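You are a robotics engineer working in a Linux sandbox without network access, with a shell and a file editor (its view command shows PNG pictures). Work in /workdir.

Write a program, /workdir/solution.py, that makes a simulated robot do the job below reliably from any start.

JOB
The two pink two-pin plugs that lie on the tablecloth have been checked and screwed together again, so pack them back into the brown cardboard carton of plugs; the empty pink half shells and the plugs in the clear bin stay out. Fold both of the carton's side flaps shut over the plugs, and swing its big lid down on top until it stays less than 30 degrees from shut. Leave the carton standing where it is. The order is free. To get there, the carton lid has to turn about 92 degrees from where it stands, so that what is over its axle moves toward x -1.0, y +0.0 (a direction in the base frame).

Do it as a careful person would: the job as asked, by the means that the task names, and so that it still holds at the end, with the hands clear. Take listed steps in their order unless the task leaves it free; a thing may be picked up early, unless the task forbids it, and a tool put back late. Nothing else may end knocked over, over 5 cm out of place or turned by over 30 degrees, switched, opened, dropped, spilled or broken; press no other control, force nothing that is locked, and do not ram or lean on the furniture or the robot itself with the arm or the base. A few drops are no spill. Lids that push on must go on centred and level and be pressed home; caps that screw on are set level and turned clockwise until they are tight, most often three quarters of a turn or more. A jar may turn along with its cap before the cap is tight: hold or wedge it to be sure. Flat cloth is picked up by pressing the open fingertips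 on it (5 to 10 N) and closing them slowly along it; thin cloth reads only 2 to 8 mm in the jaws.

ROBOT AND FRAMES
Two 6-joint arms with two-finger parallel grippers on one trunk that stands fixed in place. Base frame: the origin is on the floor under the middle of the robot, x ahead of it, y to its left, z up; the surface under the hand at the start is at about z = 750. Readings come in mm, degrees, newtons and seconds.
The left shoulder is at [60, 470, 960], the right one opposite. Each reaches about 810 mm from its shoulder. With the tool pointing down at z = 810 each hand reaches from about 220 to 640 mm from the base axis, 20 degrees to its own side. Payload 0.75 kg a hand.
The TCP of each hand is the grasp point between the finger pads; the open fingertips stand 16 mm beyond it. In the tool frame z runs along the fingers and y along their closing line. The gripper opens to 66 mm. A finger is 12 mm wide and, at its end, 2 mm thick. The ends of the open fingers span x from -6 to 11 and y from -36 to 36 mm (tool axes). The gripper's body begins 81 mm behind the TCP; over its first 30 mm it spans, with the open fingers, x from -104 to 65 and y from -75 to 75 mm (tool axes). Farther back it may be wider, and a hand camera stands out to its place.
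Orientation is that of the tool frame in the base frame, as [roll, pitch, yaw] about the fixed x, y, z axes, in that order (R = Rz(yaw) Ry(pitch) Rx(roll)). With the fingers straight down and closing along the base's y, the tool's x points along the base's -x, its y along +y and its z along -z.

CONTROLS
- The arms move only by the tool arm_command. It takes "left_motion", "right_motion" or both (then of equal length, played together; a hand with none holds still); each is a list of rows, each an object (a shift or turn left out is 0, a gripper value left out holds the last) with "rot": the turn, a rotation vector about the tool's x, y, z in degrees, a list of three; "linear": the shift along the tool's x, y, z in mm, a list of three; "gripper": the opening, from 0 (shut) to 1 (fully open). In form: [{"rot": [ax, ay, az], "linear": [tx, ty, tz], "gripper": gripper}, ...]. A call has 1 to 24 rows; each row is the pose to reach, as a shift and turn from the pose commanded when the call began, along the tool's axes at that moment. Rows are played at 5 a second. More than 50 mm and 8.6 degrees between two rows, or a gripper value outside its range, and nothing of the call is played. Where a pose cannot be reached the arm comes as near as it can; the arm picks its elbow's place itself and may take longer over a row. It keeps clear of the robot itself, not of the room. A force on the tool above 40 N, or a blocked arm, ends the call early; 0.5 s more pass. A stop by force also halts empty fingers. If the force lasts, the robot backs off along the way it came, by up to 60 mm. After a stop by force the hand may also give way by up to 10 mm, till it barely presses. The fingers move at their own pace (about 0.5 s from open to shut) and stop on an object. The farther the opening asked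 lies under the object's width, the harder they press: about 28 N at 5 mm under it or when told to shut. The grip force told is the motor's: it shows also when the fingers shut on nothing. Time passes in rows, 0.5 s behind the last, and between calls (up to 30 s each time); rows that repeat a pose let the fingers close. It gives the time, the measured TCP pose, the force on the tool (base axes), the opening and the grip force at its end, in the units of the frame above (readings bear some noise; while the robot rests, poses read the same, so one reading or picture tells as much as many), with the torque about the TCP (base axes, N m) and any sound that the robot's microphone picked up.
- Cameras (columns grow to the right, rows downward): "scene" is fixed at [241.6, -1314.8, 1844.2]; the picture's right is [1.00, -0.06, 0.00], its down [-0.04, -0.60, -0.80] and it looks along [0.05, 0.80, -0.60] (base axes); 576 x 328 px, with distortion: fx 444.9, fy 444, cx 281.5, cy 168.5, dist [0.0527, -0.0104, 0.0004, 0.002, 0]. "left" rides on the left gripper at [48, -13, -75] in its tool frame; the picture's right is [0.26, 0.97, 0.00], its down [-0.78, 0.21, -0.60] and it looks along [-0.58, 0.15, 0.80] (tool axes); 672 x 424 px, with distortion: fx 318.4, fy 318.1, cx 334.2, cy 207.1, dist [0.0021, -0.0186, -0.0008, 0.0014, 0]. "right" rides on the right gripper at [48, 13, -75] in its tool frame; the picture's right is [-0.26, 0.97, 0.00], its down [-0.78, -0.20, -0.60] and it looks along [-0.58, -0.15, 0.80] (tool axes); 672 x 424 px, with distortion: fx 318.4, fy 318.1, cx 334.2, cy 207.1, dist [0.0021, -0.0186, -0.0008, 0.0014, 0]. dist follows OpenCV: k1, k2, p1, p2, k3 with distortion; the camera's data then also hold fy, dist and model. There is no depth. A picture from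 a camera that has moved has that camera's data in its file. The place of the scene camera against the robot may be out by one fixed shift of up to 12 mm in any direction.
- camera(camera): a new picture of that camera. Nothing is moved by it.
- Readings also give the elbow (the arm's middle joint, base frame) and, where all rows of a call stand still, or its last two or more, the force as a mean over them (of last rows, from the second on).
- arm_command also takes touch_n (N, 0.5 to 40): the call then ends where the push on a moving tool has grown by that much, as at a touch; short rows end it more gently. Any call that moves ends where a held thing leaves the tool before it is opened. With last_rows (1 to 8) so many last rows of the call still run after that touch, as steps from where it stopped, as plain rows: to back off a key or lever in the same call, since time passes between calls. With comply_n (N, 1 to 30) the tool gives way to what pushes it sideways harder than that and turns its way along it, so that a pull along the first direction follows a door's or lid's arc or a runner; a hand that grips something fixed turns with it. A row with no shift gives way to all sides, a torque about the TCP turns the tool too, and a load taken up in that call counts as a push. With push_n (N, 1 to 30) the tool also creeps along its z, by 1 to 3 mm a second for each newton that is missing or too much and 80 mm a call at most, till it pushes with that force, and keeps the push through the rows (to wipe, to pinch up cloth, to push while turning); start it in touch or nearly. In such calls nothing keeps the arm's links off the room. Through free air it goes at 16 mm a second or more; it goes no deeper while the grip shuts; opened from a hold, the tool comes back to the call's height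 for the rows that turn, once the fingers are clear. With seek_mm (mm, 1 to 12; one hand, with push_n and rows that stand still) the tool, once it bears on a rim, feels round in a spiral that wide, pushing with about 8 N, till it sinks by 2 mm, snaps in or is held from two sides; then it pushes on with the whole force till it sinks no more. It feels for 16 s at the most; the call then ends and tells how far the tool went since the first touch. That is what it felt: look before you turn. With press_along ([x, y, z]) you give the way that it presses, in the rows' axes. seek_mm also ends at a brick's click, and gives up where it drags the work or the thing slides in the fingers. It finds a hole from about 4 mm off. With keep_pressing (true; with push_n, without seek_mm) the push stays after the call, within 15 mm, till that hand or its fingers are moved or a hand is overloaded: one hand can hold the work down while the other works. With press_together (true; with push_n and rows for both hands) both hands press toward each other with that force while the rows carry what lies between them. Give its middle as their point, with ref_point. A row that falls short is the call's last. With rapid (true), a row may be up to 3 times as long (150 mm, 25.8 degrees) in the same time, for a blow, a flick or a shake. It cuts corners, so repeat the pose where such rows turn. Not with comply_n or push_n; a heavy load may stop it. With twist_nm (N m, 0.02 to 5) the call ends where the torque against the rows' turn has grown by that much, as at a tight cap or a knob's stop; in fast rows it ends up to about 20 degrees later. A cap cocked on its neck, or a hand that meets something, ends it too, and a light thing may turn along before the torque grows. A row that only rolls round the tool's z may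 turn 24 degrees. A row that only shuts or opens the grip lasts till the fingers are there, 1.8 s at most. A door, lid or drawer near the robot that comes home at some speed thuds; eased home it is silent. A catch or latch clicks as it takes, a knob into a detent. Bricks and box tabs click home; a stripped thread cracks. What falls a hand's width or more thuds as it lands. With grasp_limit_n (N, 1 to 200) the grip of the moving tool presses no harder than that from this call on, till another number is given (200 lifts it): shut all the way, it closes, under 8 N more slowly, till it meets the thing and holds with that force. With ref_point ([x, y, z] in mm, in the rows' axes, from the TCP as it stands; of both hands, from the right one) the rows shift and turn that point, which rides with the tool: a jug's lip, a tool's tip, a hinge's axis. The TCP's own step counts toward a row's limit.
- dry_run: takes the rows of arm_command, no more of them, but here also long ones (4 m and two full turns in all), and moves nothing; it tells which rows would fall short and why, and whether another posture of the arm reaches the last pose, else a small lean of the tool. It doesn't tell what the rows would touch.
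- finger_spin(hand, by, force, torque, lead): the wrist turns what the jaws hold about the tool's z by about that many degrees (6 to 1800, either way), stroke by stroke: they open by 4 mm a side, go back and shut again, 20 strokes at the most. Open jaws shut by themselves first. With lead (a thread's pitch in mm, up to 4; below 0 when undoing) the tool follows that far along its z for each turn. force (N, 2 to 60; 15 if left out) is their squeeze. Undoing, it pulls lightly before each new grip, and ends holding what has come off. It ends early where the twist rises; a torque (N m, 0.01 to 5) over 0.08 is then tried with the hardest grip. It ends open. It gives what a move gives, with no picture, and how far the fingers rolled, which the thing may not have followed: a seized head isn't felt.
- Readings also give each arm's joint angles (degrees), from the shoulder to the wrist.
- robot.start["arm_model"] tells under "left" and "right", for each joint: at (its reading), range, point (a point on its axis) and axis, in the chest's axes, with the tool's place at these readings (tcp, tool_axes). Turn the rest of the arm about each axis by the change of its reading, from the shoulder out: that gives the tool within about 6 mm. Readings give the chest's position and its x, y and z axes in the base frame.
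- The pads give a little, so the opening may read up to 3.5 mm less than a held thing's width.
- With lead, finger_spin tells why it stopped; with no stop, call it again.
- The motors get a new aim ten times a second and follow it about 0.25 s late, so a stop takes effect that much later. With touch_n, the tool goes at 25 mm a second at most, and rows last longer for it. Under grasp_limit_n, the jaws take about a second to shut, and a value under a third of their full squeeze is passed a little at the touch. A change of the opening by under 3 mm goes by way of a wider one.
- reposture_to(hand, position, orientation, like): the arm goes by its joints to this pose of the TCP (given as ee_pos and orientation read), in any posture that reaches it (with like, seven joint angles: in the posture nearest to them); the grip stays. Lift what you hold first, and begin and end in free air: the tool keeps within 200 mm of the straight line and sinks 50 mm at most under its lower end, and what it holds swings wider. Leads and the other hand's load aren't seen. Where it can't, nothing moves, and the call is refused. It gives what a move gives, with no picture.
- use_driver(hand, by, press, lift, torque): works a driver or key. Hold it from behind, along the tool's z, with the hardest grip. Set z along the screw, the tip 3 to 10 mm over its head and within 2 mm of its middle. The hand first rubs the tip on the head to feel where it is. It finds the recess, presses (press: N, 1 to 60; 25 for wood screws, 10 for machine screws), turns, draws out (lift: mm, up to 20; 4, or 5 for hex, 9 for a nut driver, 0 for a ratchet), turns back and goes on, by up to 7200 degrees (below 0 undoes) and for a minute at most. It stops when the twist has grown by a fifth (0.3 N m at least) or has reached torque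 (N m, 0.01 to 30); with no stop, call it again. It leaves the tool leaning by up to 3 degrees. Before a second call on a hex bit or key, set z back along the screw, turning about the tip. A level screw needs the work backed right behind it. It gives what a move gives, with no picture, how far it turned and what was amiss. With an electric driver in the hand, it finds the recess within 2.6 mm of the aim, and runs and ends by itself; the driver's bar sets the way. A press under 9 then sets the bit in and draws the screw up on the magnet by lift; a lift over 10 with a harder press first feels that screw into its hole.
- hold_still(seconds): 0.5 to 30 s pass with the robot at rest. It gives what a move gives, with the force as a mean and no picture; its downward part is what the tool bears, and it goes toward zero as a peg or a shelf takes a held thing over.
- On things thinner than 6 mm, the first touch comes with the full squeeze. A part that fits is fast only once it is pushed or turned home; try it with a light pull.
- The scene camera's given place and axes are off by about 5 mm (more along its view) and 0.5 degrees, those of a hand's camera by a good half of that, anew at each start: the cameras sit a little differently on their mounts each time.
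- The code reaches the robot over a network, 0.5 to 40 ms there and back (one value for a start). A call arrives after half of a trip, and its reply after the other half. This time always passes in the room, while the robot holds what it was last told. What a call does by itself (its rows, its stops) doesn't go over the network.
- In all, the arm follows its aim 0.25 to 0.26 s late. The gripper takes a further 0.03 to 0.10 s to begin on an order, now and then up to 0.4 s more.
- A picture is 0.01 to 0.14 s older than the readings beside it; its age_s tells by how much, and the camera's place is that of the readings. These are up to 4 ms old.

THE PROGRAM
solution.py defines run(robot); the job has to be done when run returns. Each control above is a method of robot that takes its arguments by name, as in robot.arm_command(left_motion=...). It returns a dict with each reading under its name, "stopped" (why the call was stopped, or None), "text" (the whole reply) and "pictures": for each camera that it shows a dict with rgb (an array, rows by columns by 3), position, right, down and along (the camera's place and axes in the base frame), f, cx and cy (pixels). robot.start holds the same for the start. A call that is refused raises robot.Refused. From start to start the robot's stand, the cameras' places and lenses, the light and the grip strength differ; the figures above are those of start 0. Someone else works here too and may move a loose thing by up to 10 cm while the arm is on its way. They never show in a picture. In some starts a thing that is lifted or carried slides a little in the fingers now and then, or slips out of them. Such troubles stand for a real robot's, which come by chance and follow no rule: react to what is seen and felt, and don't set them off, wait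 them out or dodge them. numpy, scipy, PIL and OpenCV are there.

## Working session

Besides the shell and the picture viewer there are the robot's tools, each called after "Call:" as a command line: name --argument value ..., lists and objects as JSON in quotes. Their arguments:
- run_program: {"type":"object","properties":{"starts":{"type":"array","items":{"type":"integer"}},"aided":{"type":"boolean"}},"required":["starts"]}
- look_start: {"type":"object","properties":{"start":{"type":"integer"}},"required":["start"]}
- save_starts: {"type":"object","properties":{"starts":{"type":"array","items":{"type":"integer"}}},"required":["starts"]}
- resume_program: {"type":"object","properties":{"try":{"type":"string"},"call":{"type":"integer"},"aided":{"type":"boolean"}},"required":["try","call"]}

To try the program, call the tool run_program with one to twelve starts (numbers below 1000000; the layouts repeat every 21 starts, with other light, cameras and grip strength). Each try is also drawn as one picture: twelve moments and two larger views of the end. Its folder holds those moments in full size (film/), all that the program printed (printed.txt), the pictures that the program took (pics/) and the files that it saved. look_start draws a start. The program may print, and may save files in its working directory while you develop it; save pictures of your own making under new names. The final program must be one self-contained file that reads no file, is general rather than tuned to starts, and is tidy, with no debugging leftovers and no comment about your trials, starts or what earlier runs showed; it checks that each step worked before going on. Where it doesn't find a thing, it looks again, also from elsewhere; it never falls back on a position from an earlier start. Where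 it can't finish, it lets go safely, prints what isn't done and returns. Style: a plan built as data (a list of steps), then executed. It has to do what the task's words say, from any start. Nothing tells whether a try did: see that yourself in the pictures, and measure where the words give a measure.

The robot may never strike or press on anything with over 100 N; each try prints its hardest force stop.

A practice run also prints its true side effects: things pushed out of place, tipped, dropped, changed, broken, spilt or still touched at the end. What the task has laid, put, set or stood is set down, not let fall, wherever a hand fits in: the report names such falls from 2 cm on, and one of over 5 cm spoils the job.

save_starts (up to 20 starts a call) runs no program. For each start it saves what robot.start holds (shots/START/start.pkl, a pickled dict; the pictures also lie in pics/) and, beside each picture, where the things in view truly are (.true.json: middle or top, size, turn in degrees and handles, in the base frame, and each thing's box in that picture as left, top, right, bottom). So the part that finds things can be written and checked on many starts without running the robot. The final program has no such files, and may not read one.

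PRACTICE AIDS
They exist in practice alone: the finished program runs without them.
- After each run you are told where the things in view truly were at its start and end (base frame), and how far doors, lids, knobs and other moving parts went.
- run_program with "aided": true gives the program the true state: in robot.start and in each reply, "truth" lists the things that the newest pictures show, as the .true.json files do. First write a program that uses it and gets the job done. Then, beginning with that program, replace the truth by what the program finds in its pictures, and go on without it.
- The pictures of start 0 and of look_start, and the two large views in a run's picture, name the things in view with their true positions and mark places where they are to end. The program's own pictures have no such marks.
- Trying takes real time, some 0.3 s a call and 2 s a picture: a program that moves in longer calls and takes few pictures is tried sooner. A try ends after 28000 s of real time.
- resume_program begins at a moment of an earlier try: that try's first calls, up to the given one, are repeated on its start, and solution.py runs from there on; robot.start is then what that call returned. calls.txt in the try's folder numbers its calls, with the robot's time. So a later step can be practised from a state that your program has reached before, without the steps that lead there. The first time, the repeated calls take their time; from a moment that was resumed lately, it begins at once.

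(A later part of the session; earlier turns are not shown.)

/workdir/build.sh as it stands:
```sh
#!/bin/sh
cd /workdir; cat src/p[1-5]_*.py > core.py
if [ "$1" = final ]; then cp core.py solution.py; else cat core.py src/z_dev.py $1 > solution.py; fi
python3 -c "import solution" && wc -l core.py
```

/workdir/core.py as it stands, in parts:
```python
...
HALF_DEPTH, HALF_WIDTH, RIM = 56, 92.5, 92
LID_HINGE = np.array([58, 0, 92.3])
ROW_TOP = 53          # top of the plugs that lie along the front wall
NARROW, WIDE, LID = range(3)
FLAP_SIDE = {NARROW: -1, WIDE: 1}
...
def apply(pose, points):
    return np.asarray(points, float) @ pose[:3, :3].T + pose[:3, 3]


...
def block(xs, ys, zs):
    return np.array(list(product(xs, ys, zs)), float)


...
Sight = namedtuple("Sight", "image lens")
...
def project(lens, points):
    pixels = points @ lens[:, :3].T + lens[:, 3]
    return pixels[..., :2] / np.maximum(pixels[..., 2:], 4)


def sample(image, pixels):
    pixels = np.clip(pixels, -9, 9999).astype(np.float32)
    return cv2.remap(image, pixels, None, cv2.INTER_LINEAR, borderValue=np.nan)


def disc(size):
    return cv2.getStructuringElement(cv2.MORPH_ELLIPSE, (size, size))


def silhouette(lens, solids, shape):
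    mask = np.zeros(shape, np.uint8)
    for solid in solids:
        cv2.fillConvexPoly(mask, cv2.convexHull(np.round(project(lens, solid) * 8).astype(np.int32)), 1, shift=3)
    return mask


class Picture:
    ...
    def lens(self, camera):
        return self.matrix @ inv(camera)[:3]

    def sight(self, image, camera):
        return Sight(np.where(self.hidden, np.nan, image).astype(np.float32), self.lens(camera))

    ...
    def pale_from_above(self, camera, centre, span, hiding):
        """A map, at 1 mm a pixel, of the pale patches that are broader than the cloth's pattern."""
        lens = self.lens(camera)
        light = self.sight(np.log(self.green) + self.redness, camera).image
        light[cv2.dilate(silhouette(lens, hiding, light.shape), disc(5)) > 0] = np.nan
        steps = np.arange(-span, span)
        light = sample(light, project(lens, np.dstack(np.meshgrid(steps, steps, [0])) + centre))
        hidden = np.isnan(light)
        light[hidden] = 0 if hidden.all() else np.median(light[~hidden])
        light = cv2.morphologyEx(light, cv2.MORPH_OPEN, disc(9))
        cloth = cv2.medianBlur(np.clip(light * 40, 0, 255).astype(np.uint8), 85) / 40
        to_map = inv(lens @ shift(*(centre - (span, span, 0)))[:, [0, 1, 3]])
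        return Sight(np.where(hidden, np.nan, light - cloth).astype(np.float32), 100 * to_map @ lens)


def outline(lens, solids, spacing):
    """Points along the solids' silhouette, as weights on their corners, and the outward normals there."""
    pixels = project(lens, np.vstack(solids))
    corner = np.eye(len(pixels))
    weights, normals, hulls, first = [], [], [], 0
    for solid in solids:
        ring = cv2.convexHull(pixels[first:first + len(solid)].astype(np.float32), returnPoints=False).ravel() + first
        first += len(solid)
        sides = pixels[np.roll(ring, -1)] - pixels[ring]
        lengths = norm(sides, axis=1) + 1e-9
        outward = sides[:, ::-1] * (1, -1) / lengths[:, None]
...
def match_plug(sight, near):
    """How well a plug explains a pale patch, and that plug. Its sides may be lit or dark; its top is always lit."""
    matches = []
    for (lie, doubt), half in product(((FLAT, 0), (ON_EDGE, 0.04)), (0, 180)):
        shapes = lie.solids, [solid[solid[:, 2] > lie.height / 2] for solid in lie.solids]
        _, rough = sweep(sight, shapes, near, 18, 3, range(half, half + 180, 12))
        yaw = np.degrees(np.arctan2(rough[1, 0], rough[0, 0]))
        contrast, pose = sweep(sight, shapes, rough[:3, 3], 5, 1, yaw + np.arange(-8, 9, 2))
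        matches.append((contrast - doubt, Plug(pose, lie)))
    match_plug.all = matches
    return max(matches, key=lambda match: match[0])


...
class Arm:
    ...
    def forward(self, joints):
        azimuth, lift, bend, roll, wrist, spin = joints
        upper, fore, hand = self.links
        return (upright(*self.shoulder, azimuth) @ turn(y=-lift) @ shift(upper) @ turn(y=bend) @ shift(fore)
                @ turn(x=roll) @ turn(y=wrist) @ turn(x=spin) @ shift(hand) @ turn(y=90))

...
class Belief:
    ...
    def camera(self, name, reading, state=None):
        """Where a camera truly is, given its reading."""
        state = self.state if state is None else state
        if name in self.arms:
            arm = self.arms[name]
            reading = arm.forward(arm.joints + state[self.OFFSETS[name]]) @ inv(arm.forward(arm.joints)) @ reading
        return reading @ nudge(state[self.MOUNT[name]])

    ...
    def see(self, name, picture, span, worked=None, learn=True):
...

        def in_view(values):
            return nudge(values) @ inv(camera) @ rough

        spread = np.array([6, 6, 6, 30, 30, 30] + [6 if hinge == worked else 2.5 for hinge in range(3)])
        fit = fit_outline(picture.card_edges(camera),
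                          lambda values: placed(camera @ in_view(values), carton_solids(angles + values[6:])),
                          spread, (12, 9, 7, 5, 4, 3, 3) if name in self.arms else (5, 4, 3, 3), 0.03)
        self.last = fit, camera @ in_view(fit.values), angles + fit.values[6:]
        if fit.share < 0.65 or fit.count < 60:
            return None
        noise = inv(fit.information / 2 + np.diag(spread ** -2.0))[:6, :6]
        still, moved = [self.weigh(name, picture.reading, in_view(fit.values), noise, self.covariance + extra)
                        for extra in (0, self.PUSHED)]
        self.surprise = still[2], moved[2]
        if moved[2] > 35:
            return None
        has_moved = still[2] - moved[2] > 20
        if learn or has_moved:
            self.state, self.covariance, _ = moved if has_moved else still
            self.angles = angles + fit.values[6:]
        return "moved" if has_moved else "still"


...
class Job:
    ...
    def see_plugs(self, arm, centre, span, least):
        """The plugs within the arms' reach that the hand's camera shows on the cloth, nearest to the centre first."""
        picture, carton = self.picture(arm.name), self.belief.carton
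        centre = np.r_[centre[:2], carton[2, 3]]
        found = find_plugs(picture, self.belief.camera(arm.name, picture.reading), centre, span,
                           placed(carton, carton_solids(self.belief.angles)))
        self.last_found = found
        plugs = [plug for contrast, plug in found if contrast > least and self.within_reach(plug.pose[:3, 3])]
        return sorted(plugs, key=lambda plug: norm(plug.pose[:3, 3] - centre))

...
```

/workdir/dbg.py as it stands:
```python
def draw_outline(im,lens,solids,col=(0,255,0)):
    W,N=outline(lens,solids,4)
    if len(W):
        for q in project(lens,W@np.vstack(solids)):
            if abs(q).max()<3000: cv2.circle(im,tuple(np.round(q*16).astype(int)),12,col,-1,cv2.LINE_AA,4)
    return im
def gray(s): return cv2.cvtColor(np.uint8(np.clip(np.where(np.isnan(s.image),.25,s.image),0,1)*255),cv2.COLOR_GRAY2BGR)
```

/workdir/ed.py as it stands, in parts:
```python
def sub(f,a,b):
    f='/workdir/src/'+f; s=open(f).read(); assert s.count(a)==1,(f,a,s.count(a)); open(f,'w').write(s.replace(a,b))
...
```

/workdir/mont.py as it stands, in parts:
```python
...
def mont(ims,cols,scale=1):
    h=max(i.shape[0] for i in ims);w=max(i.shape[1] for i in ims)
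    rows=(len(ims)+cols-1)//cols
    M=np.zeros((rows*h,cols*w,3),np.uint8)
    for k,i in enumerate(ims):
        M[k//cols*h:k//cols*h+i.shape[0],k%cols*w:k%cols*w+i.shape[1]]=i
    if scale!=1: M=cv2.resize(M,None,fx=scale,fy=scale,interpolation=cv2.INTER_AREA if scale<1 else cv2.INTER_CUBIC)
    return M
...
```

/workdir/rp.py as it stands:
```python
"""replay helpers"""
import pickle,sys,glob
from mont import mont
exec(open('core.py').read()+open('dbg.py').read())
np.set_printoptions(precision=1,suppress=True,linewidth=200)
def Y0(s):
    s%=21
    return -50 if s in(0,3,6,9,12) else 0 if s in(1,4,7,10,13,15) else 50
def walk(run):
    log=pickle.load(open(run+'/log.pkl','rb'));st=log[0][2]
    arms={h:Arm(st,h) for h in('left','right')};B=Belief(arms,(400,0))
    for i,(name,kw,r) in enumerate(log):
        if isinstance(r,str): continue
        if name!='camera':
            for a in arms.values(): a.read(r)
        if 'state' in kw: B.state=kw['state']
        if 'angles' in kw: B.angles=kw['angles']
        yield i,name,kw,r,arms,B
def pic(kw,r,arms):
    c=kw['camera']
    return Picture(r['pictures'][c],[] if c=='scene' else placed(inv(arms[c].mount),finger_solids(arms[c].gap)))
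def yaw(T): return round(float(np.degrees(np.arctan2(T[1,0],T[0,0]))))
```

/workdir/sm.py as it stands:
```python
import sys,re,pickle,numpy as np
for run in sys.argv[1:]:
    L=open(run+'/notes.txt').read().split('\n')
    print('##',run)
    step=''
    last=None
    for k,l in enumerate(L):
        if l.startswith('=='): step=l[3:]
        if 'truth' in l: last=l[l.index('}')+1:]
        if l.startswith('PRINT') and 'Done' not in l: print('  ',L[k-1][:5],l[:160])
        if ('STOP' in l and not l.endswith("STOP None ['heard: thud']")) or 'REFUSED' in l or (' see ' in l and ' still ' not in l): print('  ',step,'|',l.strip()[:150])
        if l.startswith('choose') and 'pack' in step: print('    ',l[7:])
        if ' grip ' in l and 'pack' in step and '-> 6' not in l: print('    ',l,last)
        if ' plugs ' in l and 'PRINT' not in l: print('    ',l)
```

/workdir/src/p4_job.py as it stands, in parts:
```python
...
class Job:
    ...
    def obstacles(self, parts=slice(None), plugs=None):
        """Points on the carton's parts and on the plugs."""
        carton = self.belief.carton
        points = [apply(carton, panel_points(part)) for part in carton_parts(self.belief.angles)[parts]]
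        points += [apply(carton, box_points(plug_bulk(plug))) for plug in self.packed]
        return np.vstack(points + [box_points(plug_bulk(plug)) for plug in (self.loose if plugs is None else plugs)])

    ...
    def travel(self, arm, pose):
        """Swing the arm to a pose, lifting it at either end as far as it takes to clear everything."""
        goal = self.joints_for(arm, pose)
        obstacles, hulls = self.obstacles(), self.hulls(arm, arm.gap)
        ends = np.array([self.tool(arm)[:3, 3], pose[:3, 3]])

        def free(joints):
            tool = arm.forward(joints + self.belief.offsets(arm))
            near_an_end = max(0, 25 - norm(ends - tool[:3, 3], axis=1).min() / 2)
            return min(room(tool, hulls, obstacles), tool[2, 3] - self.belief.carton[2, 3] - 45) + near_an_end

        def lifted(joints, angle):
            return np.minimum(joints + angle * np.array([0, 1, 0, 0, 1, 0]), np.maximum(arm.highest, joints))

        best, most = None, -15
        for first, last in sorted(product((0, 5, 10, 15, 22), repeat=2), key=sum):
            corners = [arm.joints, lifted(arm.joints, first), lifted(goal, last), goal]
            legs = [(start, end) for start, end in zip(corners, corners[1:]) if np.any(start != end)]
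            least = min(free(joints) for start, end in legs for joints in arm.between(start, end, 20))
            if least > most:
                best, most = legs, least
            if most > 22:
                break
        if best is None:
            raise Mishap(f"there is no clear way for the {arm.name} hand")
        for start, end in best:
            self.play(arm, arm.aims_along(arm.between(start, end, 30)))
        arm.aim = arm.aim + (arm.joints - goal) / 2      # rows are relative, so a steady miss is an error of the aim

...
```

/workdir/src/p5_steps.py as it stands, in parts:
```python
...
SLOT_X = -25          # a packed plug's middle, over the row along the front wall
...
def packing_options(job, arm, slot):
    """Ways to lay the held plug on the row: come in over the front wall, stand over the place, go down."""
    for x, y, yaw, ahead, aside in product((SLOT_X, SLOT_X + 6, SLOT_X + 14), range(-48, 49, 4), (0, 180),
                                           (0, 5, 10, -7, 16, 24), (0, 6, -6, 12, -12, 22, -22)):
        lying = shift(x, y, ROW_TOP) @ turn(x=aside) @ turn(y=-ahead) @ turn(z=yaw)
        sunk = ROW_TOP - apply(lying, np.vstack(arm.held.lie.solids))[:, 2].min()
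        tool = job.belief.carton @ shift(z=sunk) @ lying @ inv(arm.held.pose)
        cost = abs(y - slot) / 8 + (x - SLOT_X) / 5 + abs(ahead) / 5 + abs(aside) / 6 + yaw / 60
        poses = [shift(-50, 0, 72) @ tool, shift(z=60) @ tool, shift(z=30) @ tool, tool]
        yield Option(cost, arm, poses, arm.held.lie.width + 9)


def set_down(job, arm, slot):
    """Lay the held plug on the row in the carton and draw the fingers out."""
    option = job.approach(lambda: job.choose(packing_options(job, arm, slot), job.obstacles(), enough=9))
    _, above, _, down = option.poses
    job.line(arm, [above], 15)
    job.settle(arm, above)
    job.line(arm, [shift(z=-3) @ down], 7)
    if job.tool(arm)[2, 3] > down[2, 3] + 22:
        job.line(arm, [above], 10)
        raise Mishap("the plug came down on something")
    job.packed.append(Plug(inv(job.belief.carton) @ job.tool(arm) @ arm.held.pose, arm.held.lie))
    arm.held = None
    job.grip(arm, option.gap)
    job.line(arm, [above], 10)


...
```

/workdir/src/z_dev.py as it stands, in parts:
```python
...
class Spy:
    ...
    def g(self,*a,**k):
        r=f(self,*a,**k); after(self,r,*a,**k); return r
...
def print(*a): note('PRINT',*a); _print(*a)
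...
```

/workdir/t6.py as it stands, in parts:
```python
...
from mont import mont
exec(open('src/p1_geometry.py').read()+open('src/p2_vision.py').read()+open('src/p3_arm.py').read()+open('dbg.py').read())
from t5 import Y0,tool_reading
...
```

```bash
cd /workdir && cat ed.py && python3 - <<'EOF'
from ed import *
sub('src/p5_steps.py','product((SLOT_X, SLOT_X + 6, SLOT_X + 14), range(-48, 49, 4), (0, 180),','product((SLOT_X, SLOT_X + 3, SLOT_X + 8, SLOT_X + 14), range(-48, 49, 4), (0, 180),')
sub('src/p5_steps.py','cost = abs(y - slot) / 8 + (x - SLOT_X) / 5 +','cost = abs(y - slot) / 5 + (x - SLOT_X) / 2.5 +')
sub('src/p5_steps.py','job.obstacles(), enough=9))','job.obstacles(), enough=7))')
sub('src/p4_job.py','''        for first, last in sorted(product((0, 5, 10, 15, 22), repeat=2), key=sum):
            corners = [arm.joints, lifted(arm.joints, first), lifted(goal, last), goal]
''','''        routes = [[arm.joints, lifted(arm.joints, first), lifted(goal, last), goal]
                  for first, last in product((0, 5, 10, 15, 22), repeat=2)]
        for corners in sorted(routes, key=lambda route: sorted(arm.forward(joints)[2, 3] for joints in route)[::-1]):
''')
EOF
./build.sh
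```

```text
def sub(f,a,b):
    f='/workdir/src/'+f; s=open(f).read(); assert s.count(a)==1,(f,a,s.count(a)); open(f,'w').write(s.replace(a,b))
def cut(f,a,b,new):
    f='/workdir/src/'+f; s=open(f).read(); i=s.index(a); j=s.index(b,i) if b else len(s); open(f,'w').write(s[:i]+new+s[j:])
978 core.pyTraceback (most recent call last):
  File "<stdin>", line 2, in <module>
  File "/workdir/ed.py", line 2, in sub
    f='/workdir/src/'+f; s=open(f).read(); assert s.count(a)==1,(f,a,s.count(a)); open(f,'w').write(s.replace(a,b))
                           ~~~~^^^
FileNotFoundError: [Errno 2] No such file or directory: '/workdir/src/src/p5_steps.py'
```

Call:
run_program --starts '[70413,250118,381902,512777,648230,903551]' --aided false

```text
start 70413: the program ran to its end; ended at 185 s after 103 calls; force stops 0; side effects: none; picture: runs/012_start70413/film.png
truly, at the start (base frame, mm): upper-row plug middle [450.0, -272.0, 754.0], turned 0.0 degrees; upper-row plug middle [350.0, -272.0, 754.0], turned 0.0 degrees; narrow carton flap middle [454.0, -147.0, 863.0], turned to 103.2 degrees (shut 0.0, open 120.0); wide carton flap middle [453.0, 49.0, 868.0], turned to 105.4 degrees (shut 0.0, open 120.0); carton lid middle [528.0, -47.0, 900.0], turned to 106.6 degrees (shut 0.0, open 150.0); carton lock tab middle [391.0, -59.0, 843.0], turned to 165.1 degrees (shut 0.0, open 120.0); new pink plug middle [430.0, -124.0, 795.0], turned -90.0 degrees; new pink plug middle [429.0, 18.0, 795.0], turned -90.0 degrees; new pink plug middle [430.0, -95.0, 795.0], turned -90.0 degrees; new pink plug middle [429.0, -10.0, 795.0], turned -90.0 degrees; new pink plug middle [430.0, -66.0, 795.0], turned -90.0 degrees; plug cover middle [350.0, -272.0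, 762.0], turned 0.0 degrees; plug pin middle [344.0, -249.0, 757.0], turned 0.0 degrees; new pink plug middle [429.0, -38.0, 795.0], turned -90.0 degrees; plug pin middle [356.0, -249.0, 757.0], turned 0.0 degrees; cardboard divider middle [453.0, -51.0, 786.0], turned -90.0 degrees
truly, at the end (base frame, mm): upper-row plug middle [434.0, -79.0, 807.0], turned -90.0 degrees; narrow carton flap middle [455.0, -120.0, 842.0], turned to -0.0 degrees (shut 0.0, open 120.0); wide carton flap middle [455.0, 15.0, 842.0], turned to -0.0 degrees (shut 0.0, open 120.0); carton lid middle [455.0, -48.0, 858.0], turned to 13.3 degrees (shut 0.0, open 150.0); carton lock tab middle [392.0, -59.0, 843.0], turned to 165.1 degrees (shut 0.0, open 120.0); new pink plug middle [431.0, -124.0, 795.0], turned -90.0 degrees; new pink plug middle [431.0, 18.0, 795.0], turned -90.0 degrees; plug cover middle [434.0, -79.0, 815.0], turned -90.0 degrees; new pink plug middle [431.0, -95.0, 795.0], turned -90.0 degrees; new pink plug middle [431.0, -10.0, 795.0], turned -90.0 degrees; plug pin middle [457.0, -72.0, 809.0], turned -89.0 degrees; new pink plug middle [431.0, -38.0, 795.0], turned -90.0 degrees; new pink plug middle [431.0, -66.0, 795.0], turned -90.0 degrees; plug cover middle [470.0, -26.0, 807.0], turned -89.0 degrees; cardboard divider middle [455.0, -51.0, 786.0], turned -90.0 degrees; plug carton middle [455.0, -50.0, 796.0], turned -90.0 degrees
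truly, parts that move: narrow carton flap turns from 0 (shut) to 120 (open) degrees: 103.2 at the start, -0 to 103.2 on the way, -0 at the end; wide carton flap turns from 0 (shut) to 120 (open) degrees: 105.4 at the start, -0 to 105.4 on the way, -0 at the end; carton lid turns from 0 (shut) to 150 (open) degrees: 106.6 at the start, 13.1 to 106.7 on the way, 13.3 at the end; carton lock tab turns from 0 (shut) to 120 (open) degrees: 165.1 at the start, 165.1 to 165.1 on the way, 165.1 at the end; red wire root turns from -90 (shut) to 90 (open) degrees: -0 at the start, -0 to -0 on the way, -0 at the end; terminal screw turns from 720 (shut) to 0 (open) degrees: 720 at the start, 720 to 720 on the way, 720 at the end; red wire turns from -90 (shut) to 90 (open) degrees: -0 at the start, -0 to -0 on the way, -0 at the end; white wire root turns from -90 (shut) to 90 (open) degrees: 0 at the start, 0 to 0 on the way, 0 at the end
Done: both plugs are packed, the flaps are folded and the lid is shut.

start 250118: the program ran to its end; ended at 181 s after 101 calls; force stops 0; side effects: none; picture: runs/012_start250118/film.png
truly, at the start (base frame, mm): upper-row plug middle [450.0, -172.0, 754.0], turned 0.0 degrees; upper-row plug middle [350.0, -172.0, 754.0], turned 0.0 degrees; narrow carton flap middle [454.0, -47.0, 863.0], turned to 103.2 degrees (shut 0.0, open 120.0); wide carton flap middle [453.0, 149.0, 868.0], turned to 105.4 degrees (shut 0.0, open 120.0); carton lid middle [528.0, 52.0, 900.0], turned to 106.6 degrees (shut 0.0, open 150.0); carton lock tab middle [391.0, 41.0, 843.0], turned to 165.1 degrees (shut 0.0, open 120.0); new pink plug middle [429.0, 118.0, 795.0], turned -90.0 degrees; new pink plug middle [429.0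, 90.0, 795.0], turned -90.0 degrees; new pink plug middle [429.0, 62.0, 795.0], turned -90.0 degrees; plug cover middle [350.0, -172.0, 762.0], turned 0.0 degrees; plug pin middle [344.0, -149.0, 757.0], turned 0.0 degrees; new pink plug middle [430.0, 34.0, 795.0], turned -90.0 degrees; new pink plug middle [430.0, -24.0, 795.0], turned -90.0 degrees; plug pin middle [356.0, -149.0, 757.0], turned 0.0 degrees; new pink plug middle [430.0, 5.0, 795.0], turned -90.0 degrees; cardboard divider middle [453.0, 49.0, 786.0], turned -90.0 degrees
truly, at the end (base frame, mm): upper-row plug middle [438.0, 95.0, 807.0], turned -90.0 degrees; upper-row plug middle [432.0, 36.0, 807.0], turned -91.0 degrees; narrow carton flap middle [455.0, -20.0, 842.0], turned to -0.0 degrees (shut 0.0, open 120.0); wide carton flap middle [454.0, 114.0, 842.0], turned to -0.0 degrees (shut 0.0, open 120.0); carton lid middle [454.0, 52.0, 858.0], turned to 13.3 degrees (shut 0.0, open 150.0); carton lock tab middle [392.0, 41.0, 843.0], turned to 165.1 degrees (shut 0.0, open 120.0); plug cover middle [438.0, 95.0, 815.0], turned -91.0 degrees; new pink plug middle [431.0, 120.0, 795.0], turned -89.0 degrees; new pink plug middle [431.0, -24.0, 795.0], turned -90.0 degrees; new pink plug middle [431.0, 92.0, 795.0], turned -89.0 degrees; new pink plug middle [430.0, 4.0, 795.0], turned -90.0 degrees; plug cover middle [432.0, 36.0, 815.0], turned -91.0 degrees; new pink plug middle [431.0, 32.0, 795.0], turned -90.0 degrees; new pink plug middle [431.0, 61.0, 795.0], turned -90.0 degrees; plug carton middle [455.0, 50.0, 796.0], turned -90.0 degrees
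truly, parts that move: narrow carton flap turns from 0 (shut) to 120 (open) degrees: 103.2 at the start, -0 to 103.2 on the way, -0 at the end; wide carton flap turns from 0 (shut) to 120 (open) degrees: 105.4 at the start, -0 to 105.4 on the way, -0 at the end; carton lid turns from 0 (shut) to 150 (open) degrees: 106.6 at the start, 13.1 to 106.7 on the way, 13.3 at the end; carton lock tab turns from 0 (shut) to 120 (open) degrees: 165.1 at the start, 165.1 to 165.1 on the way, 165.1 at the end
Done: both plugs are packed, the flaps are folded and the lid is shut.

start 381902: the program ran to its end; ended at 184 s after 104 calls; force stops 0; side effects: none; picture: runs/012_start381902/film.png
truly, at the start (base frame, mm): upper-row plug middle [450.0, -172.0, 754.0], turned 0.0 degrees; upper-row plug middle [350.0, -172.0, 754.0], turned 0.0 degrees; narrow carton flap middle [454.0, -47.0, 863.0], turned to 103.2 degrees (shut 0.0, open 120.0); wide carton flap middle [453.0, 149.0, 868.0], turned to 105.4 degrees (shut 0.0, open 120.0); carton lid middle [528.0, 52.0, 900.0], turned to 106.6 degrees (shut 0.0, open 150.0); carton lock tab middle [391.0, 41.0, 843.0], turned to 165.1 degrees (shut 0.0, open 120.0); new pink plug middle [429.0, 118.0, 795.0], turned -90.0 degrees; new pink plug middle [429.0, 90.0, 795.0], turned -90.0 degrees; plug cover middle [350.0, -172.0, 762.0], turned 0.0 degrees; new pink plug middle [429.0, 62.0, 795.0], turned -90.0 degrees; plug pin middle [344.0, -149.0, 757.0], turned 0.0 degrees; new pink plug middle [430.0, -24.0, 795.0], turned -90.0 degrees; plug pin middle [356.0, -149.0, 757.0], turned 0.0 degrees; new pink plug middle [430.0, 34.0, 795.0], turned -90.0 degrees; new pink plug middle [430.0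, 5.0, 795.0], turned -90.0 degrees; cardboard divider middle [453.0, 49.0, 786.0], turned -90.0 degrees
truly, at the end (base frame, mm): upper-row plug middle [436.0, 5.0, 807.0], turned -90.0 degrees; upper-row plug middle [436.0, 50.0, 807.0], turned -89.0 degrees; narrow carton flap middle [455.0, -20.0, 842.0], turned to -0.0 degrees (shut 0.0, open 120.0); wide carton flap middle [454.0, 114.0, 842.0], turned to -0.0 degrees (shut 0.0, open 120.0); carton lid middle [454.0, 52.0, 858.0], turned to 13.3 degrees (shut 0.0, open 150.0); carton lock tab middle [392.0, 41.0, 843.0], turned to 165.1 degrees (shut 0.0, open 120.0); plug cover middle [436.0, 5.0, 815.0], turned -90.0 degrees; new pink plug middle [430.0, 118.0, 795.0], turned -90.0 degrees; new pink plug middle [431.0, -24.0, 795.0], turned -90.0 degrees; new pink plug middle [431.0, 90.0, 795.0], turned -90.0 degrees; new pink plug middle [431.0, 5.0, 795.0], turned -90.0 degrees; plug cover middle [436.0, 50.0, 815.0], turned -89.0 degrees; new pink plug middle [431.0, 62.0, 795.0], turned -90.0 degrees; new pink plug middle [431.0, 34.0, 795.0], turned -90.0 degrees; plug carton middle [455.0, 49.0, 796.0], turned -90.0 degrees
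truly, parts that move: narrow carton flap turns from 0 (shut) to 120 (open) degrees: 103.2 at the start, -0 to 103.2 on the way, -0 at the end; wide carton flap turns from 0 (shut) to 120 (open) degrees: 105.4 at the start, -0 to 105.4 on the way, -0 at the end; carton lid turns from 0 (shut) to 150 (open) degrees: 106.6 at the start, 13 to 106.7 on the way, 13.3 at the end; carton lock tab turns from 0 (shut) to 120 (open) degrees: 165.1 at the start, 165.1 to 165.1 on the way, 165.1 at the end
Done: both plugs are packed, the flaps are folded and the lid is shut.

start 512777: the program ran to its end; ended at 174 s after 98 calls; force stops 0; side effects: none; picture: runs/012_start512777/film.png
truly, at the start (base frame, mm): upper-row plug middle [450.0, -172.0, 754.0], turned 0.0 degrees; upper-row plug middle [350.0, -172.0, 754.0], turned 0.0 degrees; narrow carton flap middle [454.0, -47.0, 863.0], turned to 103.2 degrees (shut 0.0, open 120.0); wide carton flap middle [453.0, 149.0, 868.0], turned to 105.4 degrees (shut 0.0, open 120.0); carton lid middle [528.0, 53.0, 900.0], turned to 106.6 degrees (shut 0.0, open 150.0); carton lock tab middle [391.0, 41.0, 843.0], turned to 165.1 degrees (shut 0.0, open 120.0); new pink plug middle [429.0, 90.0, 795.0], turned -90.0 degrees; new pink plug middle [429.0, 118.0, 795.0], turned -90.0 degrees; new pink plug middle [429.0, 62.0, 795.0], turned -90.0 degrees; new pink plug middle [430.0, -24.0, 795.0], turned -90.0 degrees; new pink plug middle [430.0, 34.0, 795.0], turned -90.0 degrees; plug cover middle [350.0, -172.0, 762.0], turned 0.0 degrees; plug pin middle [344.0, -149.0, 757.0], turned 0.0 degrees; plug pin middle [356.0, -149.0, 757.0], turned 0.0 degrees; new pink plug middle [430.0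, 5.0, 795.0], turned -90.0 degrees; cardboard divider middle [453.0, 49.0, 786.0], turned -90.0 degrees
truly, at the end (base frame, mm): upper-row plug middle [431.0, 17.0, 807.0], turned -90.0 degrees; narrow carton flap middle [455.0, -20.0, 842.0], turned to -0.0 degrees (shut 0.0, open 120.0); wide carton flap middle [454.0, 114.0, 842.0], turned to -0.0 degrees (shut 0.0, open 120.0); carton lid middle [454.0, 52.0, 858.0], turned to 13.3 degrees (shut 0.0, open 150.0); carton lock tab middle [392.0, 41.0, 843.0], turned to 165.1 degrees (shut 0.0, open 120.0); new pink plug middle [430.0, 118.0, 795.0], turned -90.0 degrees; new pink plug middle [431.0, -24.0, 795.0], turned -90.0 degrees; plug cover middle [431.0, 17.0, 815.0], turned -90.0 degrees; new pink plug middle [431.0, 91.0, 795.0], turned -89.0 degrees; new pink plug middle [431.0, 5.0, 795.0], turned -90.0 degrees; new pink plug middle [431.0, 63.0, 795.0], turned -90.0 degrees; new pink plug middle [431.0, 34.0, 795.0], turned -90.0 degrees; plug carton middle [455.0, 50.0, 796.0], turned -90.0 degrees
truly, parts that move: narrow carton flap turns from 0 (shut) to 120 (open) degrees: 103.2 at the start, -0 to 103.2 on the way, -0 at the end; wide carton flap turns from 0 (shut) to 120 (open) degrees: 105.4 at the start, -0 to 105.4 on the way, -0 at the end; carton lid turns from 0 (shut) to 150 (open) degrees: 106.6 at the start, 13.1 to 106.7 on the way, 13.3 at the end; carton lock tab turns from 0 (shut) to 120 (open) degrees: 165.1 at the start, 165.1 to 165.1 on the way, 165.1 at the end
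Done: both plugs are packed, the flaps are folded and the lid is shut.

start 648230: the program ran to its end; ended at 180 s after 99 calls; force stops 0; side effects: none; picture: runs/012_start648230/film.png
truly, at the start (base frame, mm): upper-row plug middle [450.0, -172.0, 754.0], turned 0.0 degrees; upper-row plug middle [350.0, -172.0, 754.0], turned 0.0 degrees; narrow carton flap middle [454.0, -47.0, 863.0], turned to 103.2 degrees (shut 0.0, open 120.0); wide carton flap middle [453.0, 149.0, 868.0], turned to 105.4 degrees (shut 0.0, open 120.0); carton lid middle [528.0, 52.0, 900.0], turned to 106.6 degrees (shut 0.0, open 150.0); carton lock tab middle [391.0, 41.0, 843.0], turned to 165.1 degrees (shut 0.0, open 120.0); new pink plug middle [429.0, 118.0, 795.0], turned -90.0 degrees; new pink plug middle [429.0, 90.0, 795.0], turned -90.0 degrees; new pink plug middle [429.0, 62.0, 795.0], turned -90.0 degrees; plug cover middle [350.0, -172.0, 762.0], turned 0.0 degrees; new pink plug middle [430.0, 34.0, 795.0], turned -90.0 degrees; plug pin middle [344.0, -149.0, 757.0], turned 0.0 degrees; plug pin middle [356.0, -149.0, 757.0], turned 0.0 degrees; new pink plug middle [430.0, -24.0, 795.0], turned -90.0 degrees; new pink plug middle [430.0, 5.0, 795.0], turned -90.0 degrees; cardboard divider middle [453.0, 49.0, 786.0], turned -90.0 degrees
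truly, at the end (base frame, mm): narrow carton flap middle [455.0, -21.0, 842.0], turned to -0.0 degrees (shut 0.0, open 120.0); wide carton flap middle [454.0, 114.0, 842.0], turned to -0.0 degrees (shut 0.0, open 120.0); carton lid middle [454.0, 51.0, 858.0], turned to 13.3 degrees (shut 0.0, open 150.0); carton lock tab middle [392.0, 40.0, 843.0], turned to 165.1 degrees (shut 0.0, open 120.0); new pink plug middle [431.0, -25.0, 795.0], turned -90.0 degrees; new pink plug middle [430.0, 117.0, 795.0], turned -90.0 degrees; new pink plug middle [431.0, 4.0, 795.0], turned -90.0 degrees; new pink plug middle [431.0, 90.0, 795.0], turned -90.0 degrees; new pink plug middle [432.0, 62.0, 795.0], turned -90.0 degrees; new pink plug middle [431.0, 33.0, 795.0], turned -90.0 degrees; plug carton middle [455.0, 49.0, 796.0], turned -90.0 degrees
truly, parts that move: narrow carton flap turns from 0 (shut) to 120 (open) degrees: 103.2 at the start, -0 to 103.2 on the way, -0 at the end; wide carton flap turns from 0 (shut) to 120 (open) degrees: 105.4 at the start, -0 to 105.4 on the way, -0 at the end; carton lid turns from 0 (shut) to 150 (open) degrees: 106.6 at the start, 13.1 to 106.7 on the way, 13.3 at the end; carton lock tab turns from 0 (shut) to 120 (open) degrees: 165.1 at the start, 165.1 to 165.1 on the way, 165.1 at the end
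Done: both plugs are packed, the flaps are folded and the lid is shut.

start 903551: the program ran to its end; ended at 180 s after 100 calls; force stops 0; side effects: none; picture: runs/012_start903551/film.png
truly, at the start (base frame, mm): upper-row plug middle [450.0, -172.0, 754.0], turned 0.0 degrees; upper-row plug middle [350.0, -172.0, 754.0], turned 0.0 degrees; narrow carton flap middle [454.0, -47.0, 863.0], turned to 103.2 degrees (shut 0.0, open 120.0); wide carton flap middle [453.0, 149.0, 868.0], turned to 105.4 degrees (shut 0.0, open 120.0); carton lid middle [528.0, 53.0, 900.0], turned to 106.6 degrees (shut 0.0, open 150.0); carton lock tab middle [391.0, 41.0, 843.0], turned to 165.1 degrees (shut 0.0, open 120.0); new pink plug middle [430.0, -24.0, 795.0], turned -90.0 degrees; new pink plug middle [429.0, 118.0, 795.0], turned -90.0 degrees; new pink plug middle [429.0, 90.0, 795.0], turned -90.0 degrees; new pink plug middle [429.0, 62.0, 795.0], turned -90.0 degrees; new pink plug middle [430.0, 5.0, 795.0], turned -90.0 degrees; plug cover middle [350.0, -172.0, 762.0], turned 0.0 degrees; new pink plug middle [430.0, 34.0, 795.0], turned -90.0 degrees; plug pin middle [344.0, -149.0, 757.0], turned 0.0 degrees; plug pin middle [356.0, -149.0, 757.0], turned 0.0 degrees; cardboard divider middle [453.0, 49.0, 786.0], turned -90.0 degrees
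truly, at the end (base frame, mm): upper-row plug middle [434.0, 23.0, 807.0], turned -91.0 degrees; narrow carton flap middle [456.0, -20.0, 842.0], turned to -0.0 degrees (shut 0.0, open 120.0); wide carton flap middle [455.0, 114.0, 842.0], turned to -0.0 degrees (shut 0.0, open 120.0); carton lid middle [455.0, 51.0, 858.0], turned to 13.3 degrees (shut 0.0, open 150.0); carton lock tab middle [392.0, 40.0, 843.0], turned to 165.1 degrees (shut 0.0, open 120.0); new pink plug middle [431.0, -25.0, 795.0], turned -90.0 degrees; new pink plug middle [431.0, 117.0, 795.0], turned -90.0 degrees; plug cover middle [434.0, 23.0, 815.0], turned -91.0 degrees; new pink plug middle [431.0, 4.0, 795.0], turned -90.0 degrees; new pink plug middle [431.0, 89.0, 795.0], turned -90.0 degrees; new pink plug middle [431.0, 33.0, 795.0], turned -90.0 degrees; new pink plug middle [432.0, 62.0, 795.0], turned -90.0 degrees; plug carton middle [456.0, 49.0, 796.0], turned -90.0 degrees
truly, parts that move: narrow carton flap turns from 0 (shut) to 120 (open) degrees: 103.2 at the start, -0 to 103.2 on the way, -0 at the end; wide carton flap turns from 0 (shut) to 120 (open) degrees: 105.4 at the start, -0 to 105.4 on the way, -0 at the end; carton lid turns from 0 (shut) to 150 (open) degrees: 106.6 at the start, 13.1 to 106.7 on the way, 13.3 at the end; carton lock tab turns from 0 (shut) to 120 (open) degrees: 165.1 at the start, 165.1 to 165.1 on the way, 165.1 at the end
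Done: both plugs are packed, the flaps are folded and the lid is shut.
```

```bash
cd /workdir && python3 sm.py runs/012_* | grep -v "cost 0.0 gap 66" | grep -v " grip " | cut -c1-150; cat mont.py; ls runs/012_start648230/pics | head -40
```

```text
## runs/012_start250118
     #32 plugs [(0.64, 28, [359, -170], 90), (0.58, 28, [459, -168], 90)]
     #34 plugs [(0.67, 28, [358, -171], 90), (0.11, 28, [449, -173], -80)]
     right cost 5.0 gap 37 room 7.7 tip(C) [-9.2 -8.8 62.7] z [0.35, 0.09, -0.93] bend 20
     #52 plugs [(0.19, 28, [680, -186], -150), (0.61, 28, [459, -169], 90)]
     #55 plugs [(0.69, 28, [458, -171], 90)]
     right cost 14.4 gap 37 room 1.3 tip(C) [-6.8 45.9 63.3] z [0.34, 0.35, -0.87] bend 22
## runs/012_start381902
     #31 plugs [(0.63, 28, [350, -173], 90), (0.57, 28, [449, -173], 90)]
     #33 plugs [(0.7, 28, [349, -174], 90), (0.13, 28, [439, -179], -70)]
     right cost 4.0 gap 37 room 8.8 tip(C) [-8.1 -0.9 63.6] z [0.35, 0.09, -0.93] bend 17
     #53 plugs [(0.17, 28, [671, -197], -156), (0.59, 28, [450, -174], 90)]
     #56 plugs [(0.71, 28, [449, -175], 90)]
     right cost 2.0 gap 37 room 4.6 tip(C) [-10.4 -44.1  60.8] z [0.35, 0.0, -0.94] bend 34
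## runs/012_start512777
     #31 plugs [(0.58, 28, [451, -176], 88), (0.64, 28, [351, -175], 88)]
     #33 plugs [(0.16, 28, [443, -180], -88), (0.68, 28, [350, -177], 88)]
     right cost 5.8 gap 37 room 10.4 tip(C) [ 3.9 22.3 65.9] z [0.43, 0.19, -0.88] bend 22
     #51 plugs [(0.18, 28, [670, -198], 20), (0.62, 28, [450, -176], 88)]
     #54 plugs [(0.68, 28, [449, -176], 90)]
     right cost 0.5 gap 37 room 8.7 tip(C) [ -7.9 -32.   61.4] z [0.35, -0.0, -0.94] bend 28
## runs/012_start648230
     #32 plugs [(0.54, 28, [457, -174], 90), (0.61, 28, [357, -174], 88)]
     #34 plugs [(0.16, 28, [449, -176], -88), (0.63, 28, [356, -173], 90)]
     right cost 6.3 gap 37 room 10.3 tip(C) [ 3.3 18.2 65.9] z [0.43, 0.18, -0.89] bend 21
     #52 plugs [(0.13, 28, [678, -198], -158), (0.6, 28, [456, -175], 88)]
     #55 plugs [(0.67, 28, [455, -174], 90)]
     right cost 3.2 gap 37 room 9.1 tip(C) [ -4.  -36.   61.8] z [0.43, 0.0, -0.9] bend 34
## runs/012_start70413
     #32 plugs [(0.57, 28, [446, -277], 88), (0.64, 28, [348, -276], 90)]
     #34 plugs [(0.68, 28, [348, -277], 90), (0.11, 28, [444, -279], 94)]
     right cost 1.2 gap 37 room 9.9 tip(C) [-5.1 24.1 60.5] z [0.34, -0.0, -0.94] bend 48
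     #52 plugs [(0.17, 28, [667, -299], -152), (0.61, 28, [447, -277], 88)]
     #55 plugs [(0.69, 28, [447, -278], 90)]
     right cost 0.0 gap 37 room 6.8 tip(C) [-10.2 -27.9  59.1] z [0.34, 0.0, -0.94] bend 66
## runs/012_start903551
     #31 plugs [(0.62, 28, [352, -174], 90), (0.57, 28, [452, -174], 90)]
     #33 plugs [(0.69, 28, [352, -175], 90), (0.12, 28, [453, -185], -158)]
     right cost 5.8 gap 37 room 7.8 tip(C) [ 0.6 22.3 64.7] z [0.42, 0.19, -0.89] bend 21
     #50 plugs [(0.11, 28, [674, -198], -158), (0.59, 28, [452, -174], 90)]
     #53 plugs [(0.71, 28, [452, -176], 90)]
     right cost 0.0 gap 37 room 6.4 tip(C) [-11.4 -28.   58.5] z [0.34, 0.0, -0.94] bend 25
import sys,cv2,numpy as np
def mont(ims,cols,scale=1):
    h=max(i.shape[0] for i in ims);w=max(i.shape[1] for i in ims)
    rows=(len(ims)+cols-1)//cols
    M=np.zeros((rows*h,cols*w,3),np.uint8)
    for k,i in enumerate(ims):
        M[k//cols*h:k//cols*h+i.shape[0],k%cols*w:k%cols*w+i.shape[1]]=i
    if scale!=1: M=cv2.resize(M,None,fx=scale,fy=scale,interpolation=cv2.INTER_AREA if scale<1 else cv2.INTER_CUBIC)
    return M
if __name__=='__main__':
    out=sys.argv[1];cols=int(sys.argv[2]);sc=float(sys.argv[3])
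    ims=[]
    for f in sys.argv[4:]:
        i=cv2.imread(f); cv2.putText(i,f[-32:],(3,14),0,0.45,(0,255,0),1); ims.append(i)
    cv2.imwrite(out,mont(ims,cols,sc))
000_left.json
000_left.png
000_right.json
000_right.png
000_scene.json
000_scene.png
001_scene.json
001_scene.png
005_left.json
005_left.png
007_left.json
007_left.png
010_left.json
010_left.png
014_left.json
014_left.png
017_left.json
017_left.png
019_left.json
019_left.png
023_right.json
023_right.png
025_right.json
025_right.png
028_right.json
028_right.png
031_right.json
031_right.png
035_right.json
035_right.png
037_right.json
037_right.png
040_right.json
040_right.png
042_right.json
042_right.png
055_left.json
055_left.png
065_right.json
065_right.png
```

```bash
cd /workdir && cat > t13.py <<'EOF'
from rp import *
ims=[]
for run in sys.argv[1:]:
  n=0
  for i,name,kw,r,arms,B in walk(run):
    if 'last' in kw and kw['camera']=='left' and (i<5 or i>40) and n<4:
        n+=1
        p=pic(kw,r,arms);cam=B.camera('left',p.reading);u=project(p.lens(cam),apply(B.carton,(0,0,70))).astype(int)
        im=r['pictures']['left']['rgb'][:,:,::-1]
        c=cv2.resize(im[u[1]-80:u[1]+70,u[0]-90:u[0]+90],None,fx=2,fy=2,interpolation=cv2.INTER_CUBIC)
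        cv2.putText(c,f'{run[-6:]} #{i}',(3,14),0,0.5,(0,255,0),1);ims.append(c)
cv2.imwrite('v/a.png',mont(ims,4))
EOF
python3 t13.py runs/012_start648230 runs/012_start512777 runs/012_start903551 runs/012_start70413
```

```text
(no output)
```

View /workdir/v/a.png

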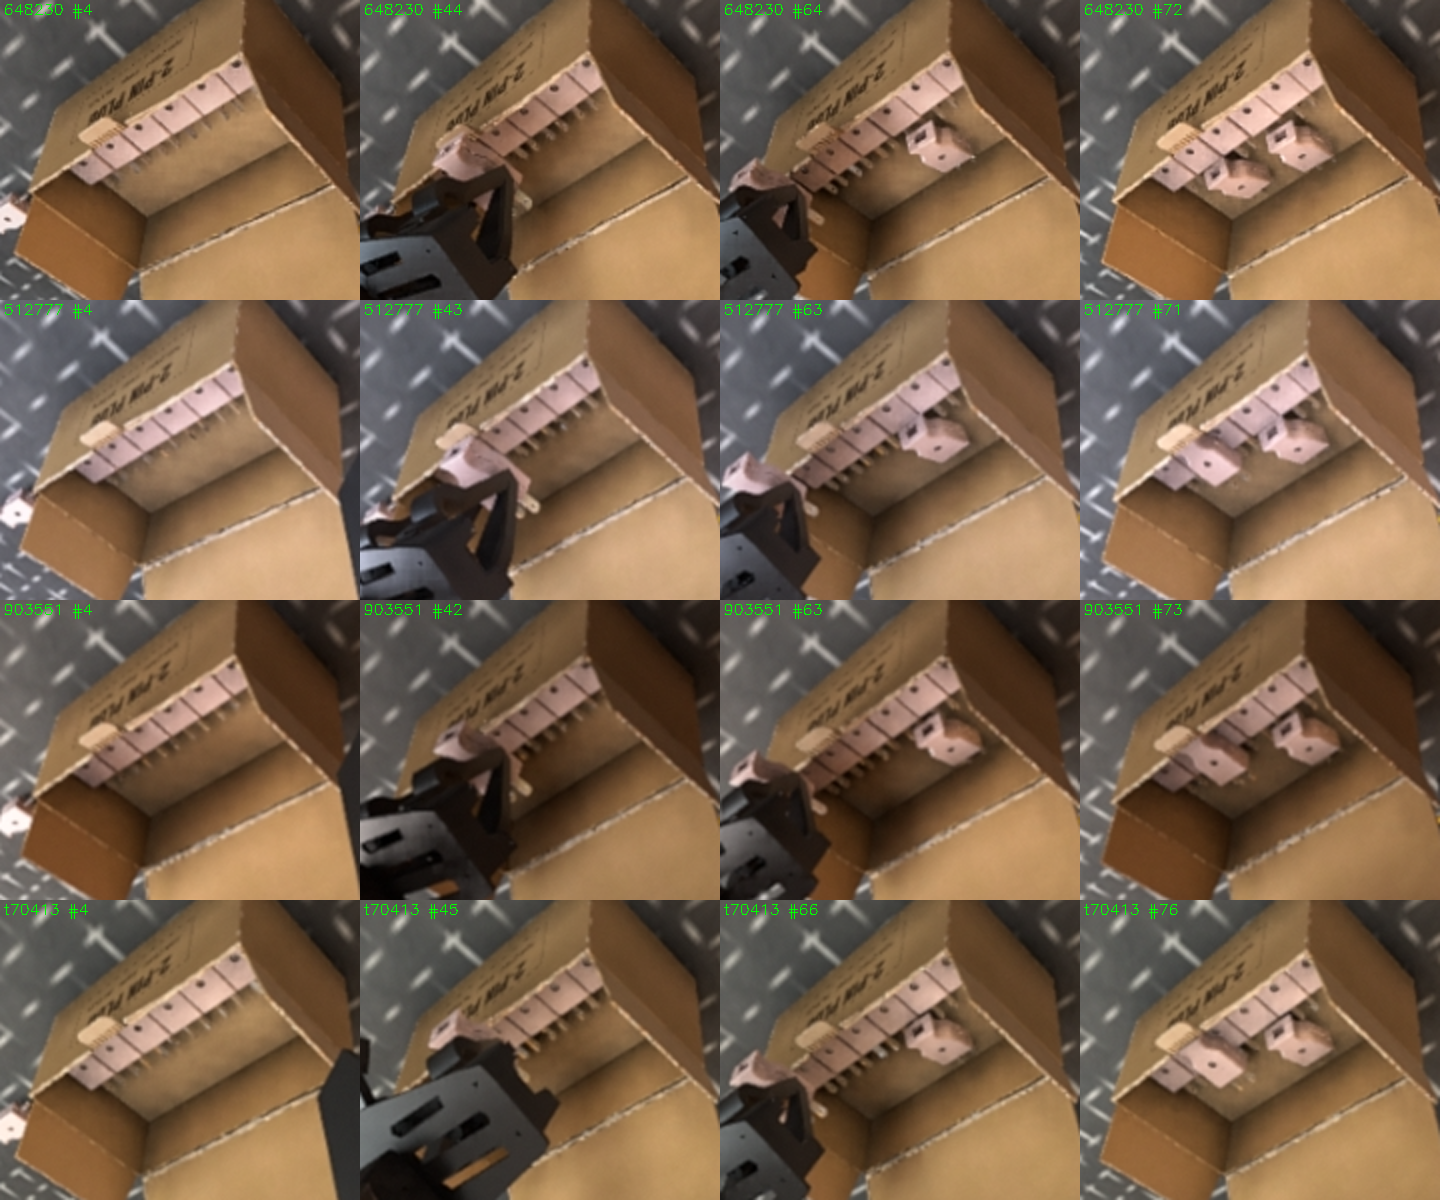

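```bash
cd /workdir && cat > t14.py <<'EOF'
from rp import *
R=[]
for run in sys.argv[1:]:
  for i,name,kw,r,arms,B in walk(run):
    if name=='arm_command':
        h='left' if 'left_motion' in kw else 'right'
        R.append((np.linalg.norm(r[h+'_force']),arms[h].joints[2],run[-8:],i,h))
R.sort(reverse=True)
for x in R[:25]: print('%.0f bend %.0f'%x[:2],*x[2:])
for lo in (10,20,25,30,35,40,50,70):
    v=[x[0] for x in R if lo<=x[1]<lo+(10 if lo in(10,40) else 5 if lo<40 else 20)]
    print(lo,len(v),np.round(np.percentile(v,[50,90,100])) if v else '')
EOF
python3 t14.py runs/01[012]_*; grep -h "" runs/012_start381902/printed.txt
```

```text
39 bend 18 rt381902 48 right
38 bend 21 _start23 44 right
38 bend 24 rt648230 27 right
37 bend 26 rt903551 66 right
37 bend 28 _start30 14 left
37 bend 27 rt250118 29 right
36 bend 31 rt648230 29 right
36 bend 27 _start24 12 left
36 bend 21 rt250118 46 right
36 bend 26 _start26 42 right
36 bend 23 rt512777 44 right
36 bend 24 _start23 26 right
36 bend 23 rt903551 64 right
35 bend 24 rt648230 26 right
35 bend 30 _start21 15 left
35 bend 29 _start26 63 right
35 bend 23 _start29 44 right
34 bend 21 rt250118 66 right
34 bend 24 rt381902 26 right
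34 bend 35 _start23 63 right
34 bend 34 rt648230 65 right
34 bend 26 rt903551 26 right
34 bend 24 _start23 27 right
33 bend 30 rt903551 28 right
33 bend 21 _start28 45 right
10 21 [17. 33. 39.]
20 38 [27. 36. 38.]
25 53 [16. 35. 37.]
30 44 [12. 31. 36.]
35 64 [24. 31. 34.]
40 103 [11. 27. 30.]
50 214 [15. 22. 24.]
70 464 [14. 19. 22.]
Done: both plugs are packed, the flaps are folded and the lid is shut.
```

```bash
cd /workdir && python3 - <<'EOF'
from ed import *
# geometry
sub('p1_geometry.py','''ROW_TOP = 53          # top of the plugs that lie along the front wall
''','''ROW_TOP, ROW_BACK = 53, -11      # top and rear edge of the row of plugs along the front wall
''')
# vision
sub('p2_vision.py','''        return Sight(np.where(hidden, np.nan, light - cloth).astype(np.float32), 100 * to_map @ lens)
''','''        return Sight(np.where(hidden, np.nan, light - cloth).astype(np.float32), 100 * to_map @ lens)

    def added_pink(self, camera, carton):
        """The points in the carton's frame, one a square mm, where pink shows beyond the row along the front wall."""
        lens = self.lens(camera) @ carton
        grid = np.dstack(np.meshgrid(np.arange(-35, 50), np.arange(-84, 85), [ROW_TOP + 12]))
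        pixels = project(lens, grid)
        row = block((-HALF_DEPTH, ROW_BACK + 3), (-HALF_WIDTH, HALF_WIDTH), (ROW_TOP - 16, ROW_TOP))
        on_row = sample(silhouette(lens, [row], self.hidden.shape).astype(np.float32), pixels) > 0
        yellowness = sample(self.sight(self.yellowness, camera).image, pixels)
        limit = (np.nanpercentile(yellowness[on_row], 20) + np.nanmedian(yellowness[~on_row])) / 2
        return grid[cv2.morphologyEx(((yellowness < limit) & ~on_row).astype(np.uint8), cv2.MORPH_OPEN, disc(7)) > 0]
''')
sub('p2_vision.py','    match_plug.all = matches\n','')
sub('p3_arm.py','        self.last = fit, camera @ in_view(fit.values), angles + fit.values[6:]\n','')
sub('p3_arm.py','        self.surprise = still[2], moved[2]\n','')
sub('p4_job.py','        self.last_found = found\n','')
EOF
cat src/p[1-5]_*.py > core.py; cat > t15.py <<'EOF'
from rp import *
ims=[]
for run in sys.argv[1:]:
  out=[]
  for i,name,kw,r,arms,B in walk(run):
    if 'last' in kw and kw['camera']!='scene' and kw['result']:
        c=kw['camera']
        if (c=='left' and (i<5 or 70<i<80)) or (c=='right' and 15<i<21 and len(out)<2):
            p=pic(kw,r,arms);g=p.added_pink(B.camera(c,p.reading),B.carton)
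            ys=np.unique(g[:,1]); segs=[(int(s[0]),int(s[-1]),int(np.isin(g[:,1],s).sum())) for s in np.split(ys,np.where(np.diff(ys)>1)[0]+1) if len(s)]
            out.append((c[0],i,segs))
  print(run[-8:],out)
EOF
python3 t15.py runs/01[012]_*
```

```text
_start21 [('l', 4, []), ('r', 19, []), ('l', 75, [(-47, -7, 1307), (6, 44, 1225)])]
_start22 [('l', 3, []), ('r', 17, [])]
_start23 [('l', 4, []), ('r', 18, []), ('l', 72, [(-49, -10, 661), (7, 45, 1143)])]
_start24 [('l', 4, []), ('r', 18, []), ('l', 76, [(-46, -18, 425), (7, 35, 387)])]
_start25 [('l', 4, []), ('r', 18, []), ('l', 73, [(-48, -15, 390), (5, 35, 515)])]
_start26 [('l', 4, []), ('r', 17, []), ('l', 72, [(-49, -15, 434), (5, 44, 1177)])]
_start27 [('l', 4, []), ('r', 18, []), ('l', 74, [(-46, -12, 380), (11, 47, 1157)])]
_start28 [('l', 4, []), ('r', 18, []), ('l', 72, [(-50, -11, 538), (5, 35, 408)])]
_start29 [('l', 4, []), ('r', 18, []), ('l', 73, [(-70, -38, 435), (-18, 16, 1196)])]
_start30 [('l', 4, []), ('r', 18, []), ('l', 74, [(-53, -10, 592), (7, 39, 434)])]
_start31 [('l', 3, []), ('r', 18, []), ('l', 75, [(-46, -13, 415), (5, 35, 432)])]
rt250118 [('l', 4, []), ('r', 18, []), ('l', 74, [(-32, 4, 458), (28, 63, 628)])]
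rt381902 [('l', 4, []), ('r', 18, []), ('l', 77, [(-63, -31, 556), (-21, 12, 584)])]
rt512777 [('l', 4, []), ('r', 18, []), ('l', 71, [(-50, -15, 379), (5, 43, 1103)])]
rt648230 [('l', 4, []), ('r', 18, []), ('l', 72, [(-54, -11, 1205), (7, 37, 1142)])]
art70413 [('l', 4, []), ('r', 19, []), ('l', 76, [(-47, -9, 522), (9, 45, 1136)])]
rt903551 [('l', 4, []), ('r', 18, []), ('l', 73, [(-45, -15, 451), (14, 46, 1133)])]
```

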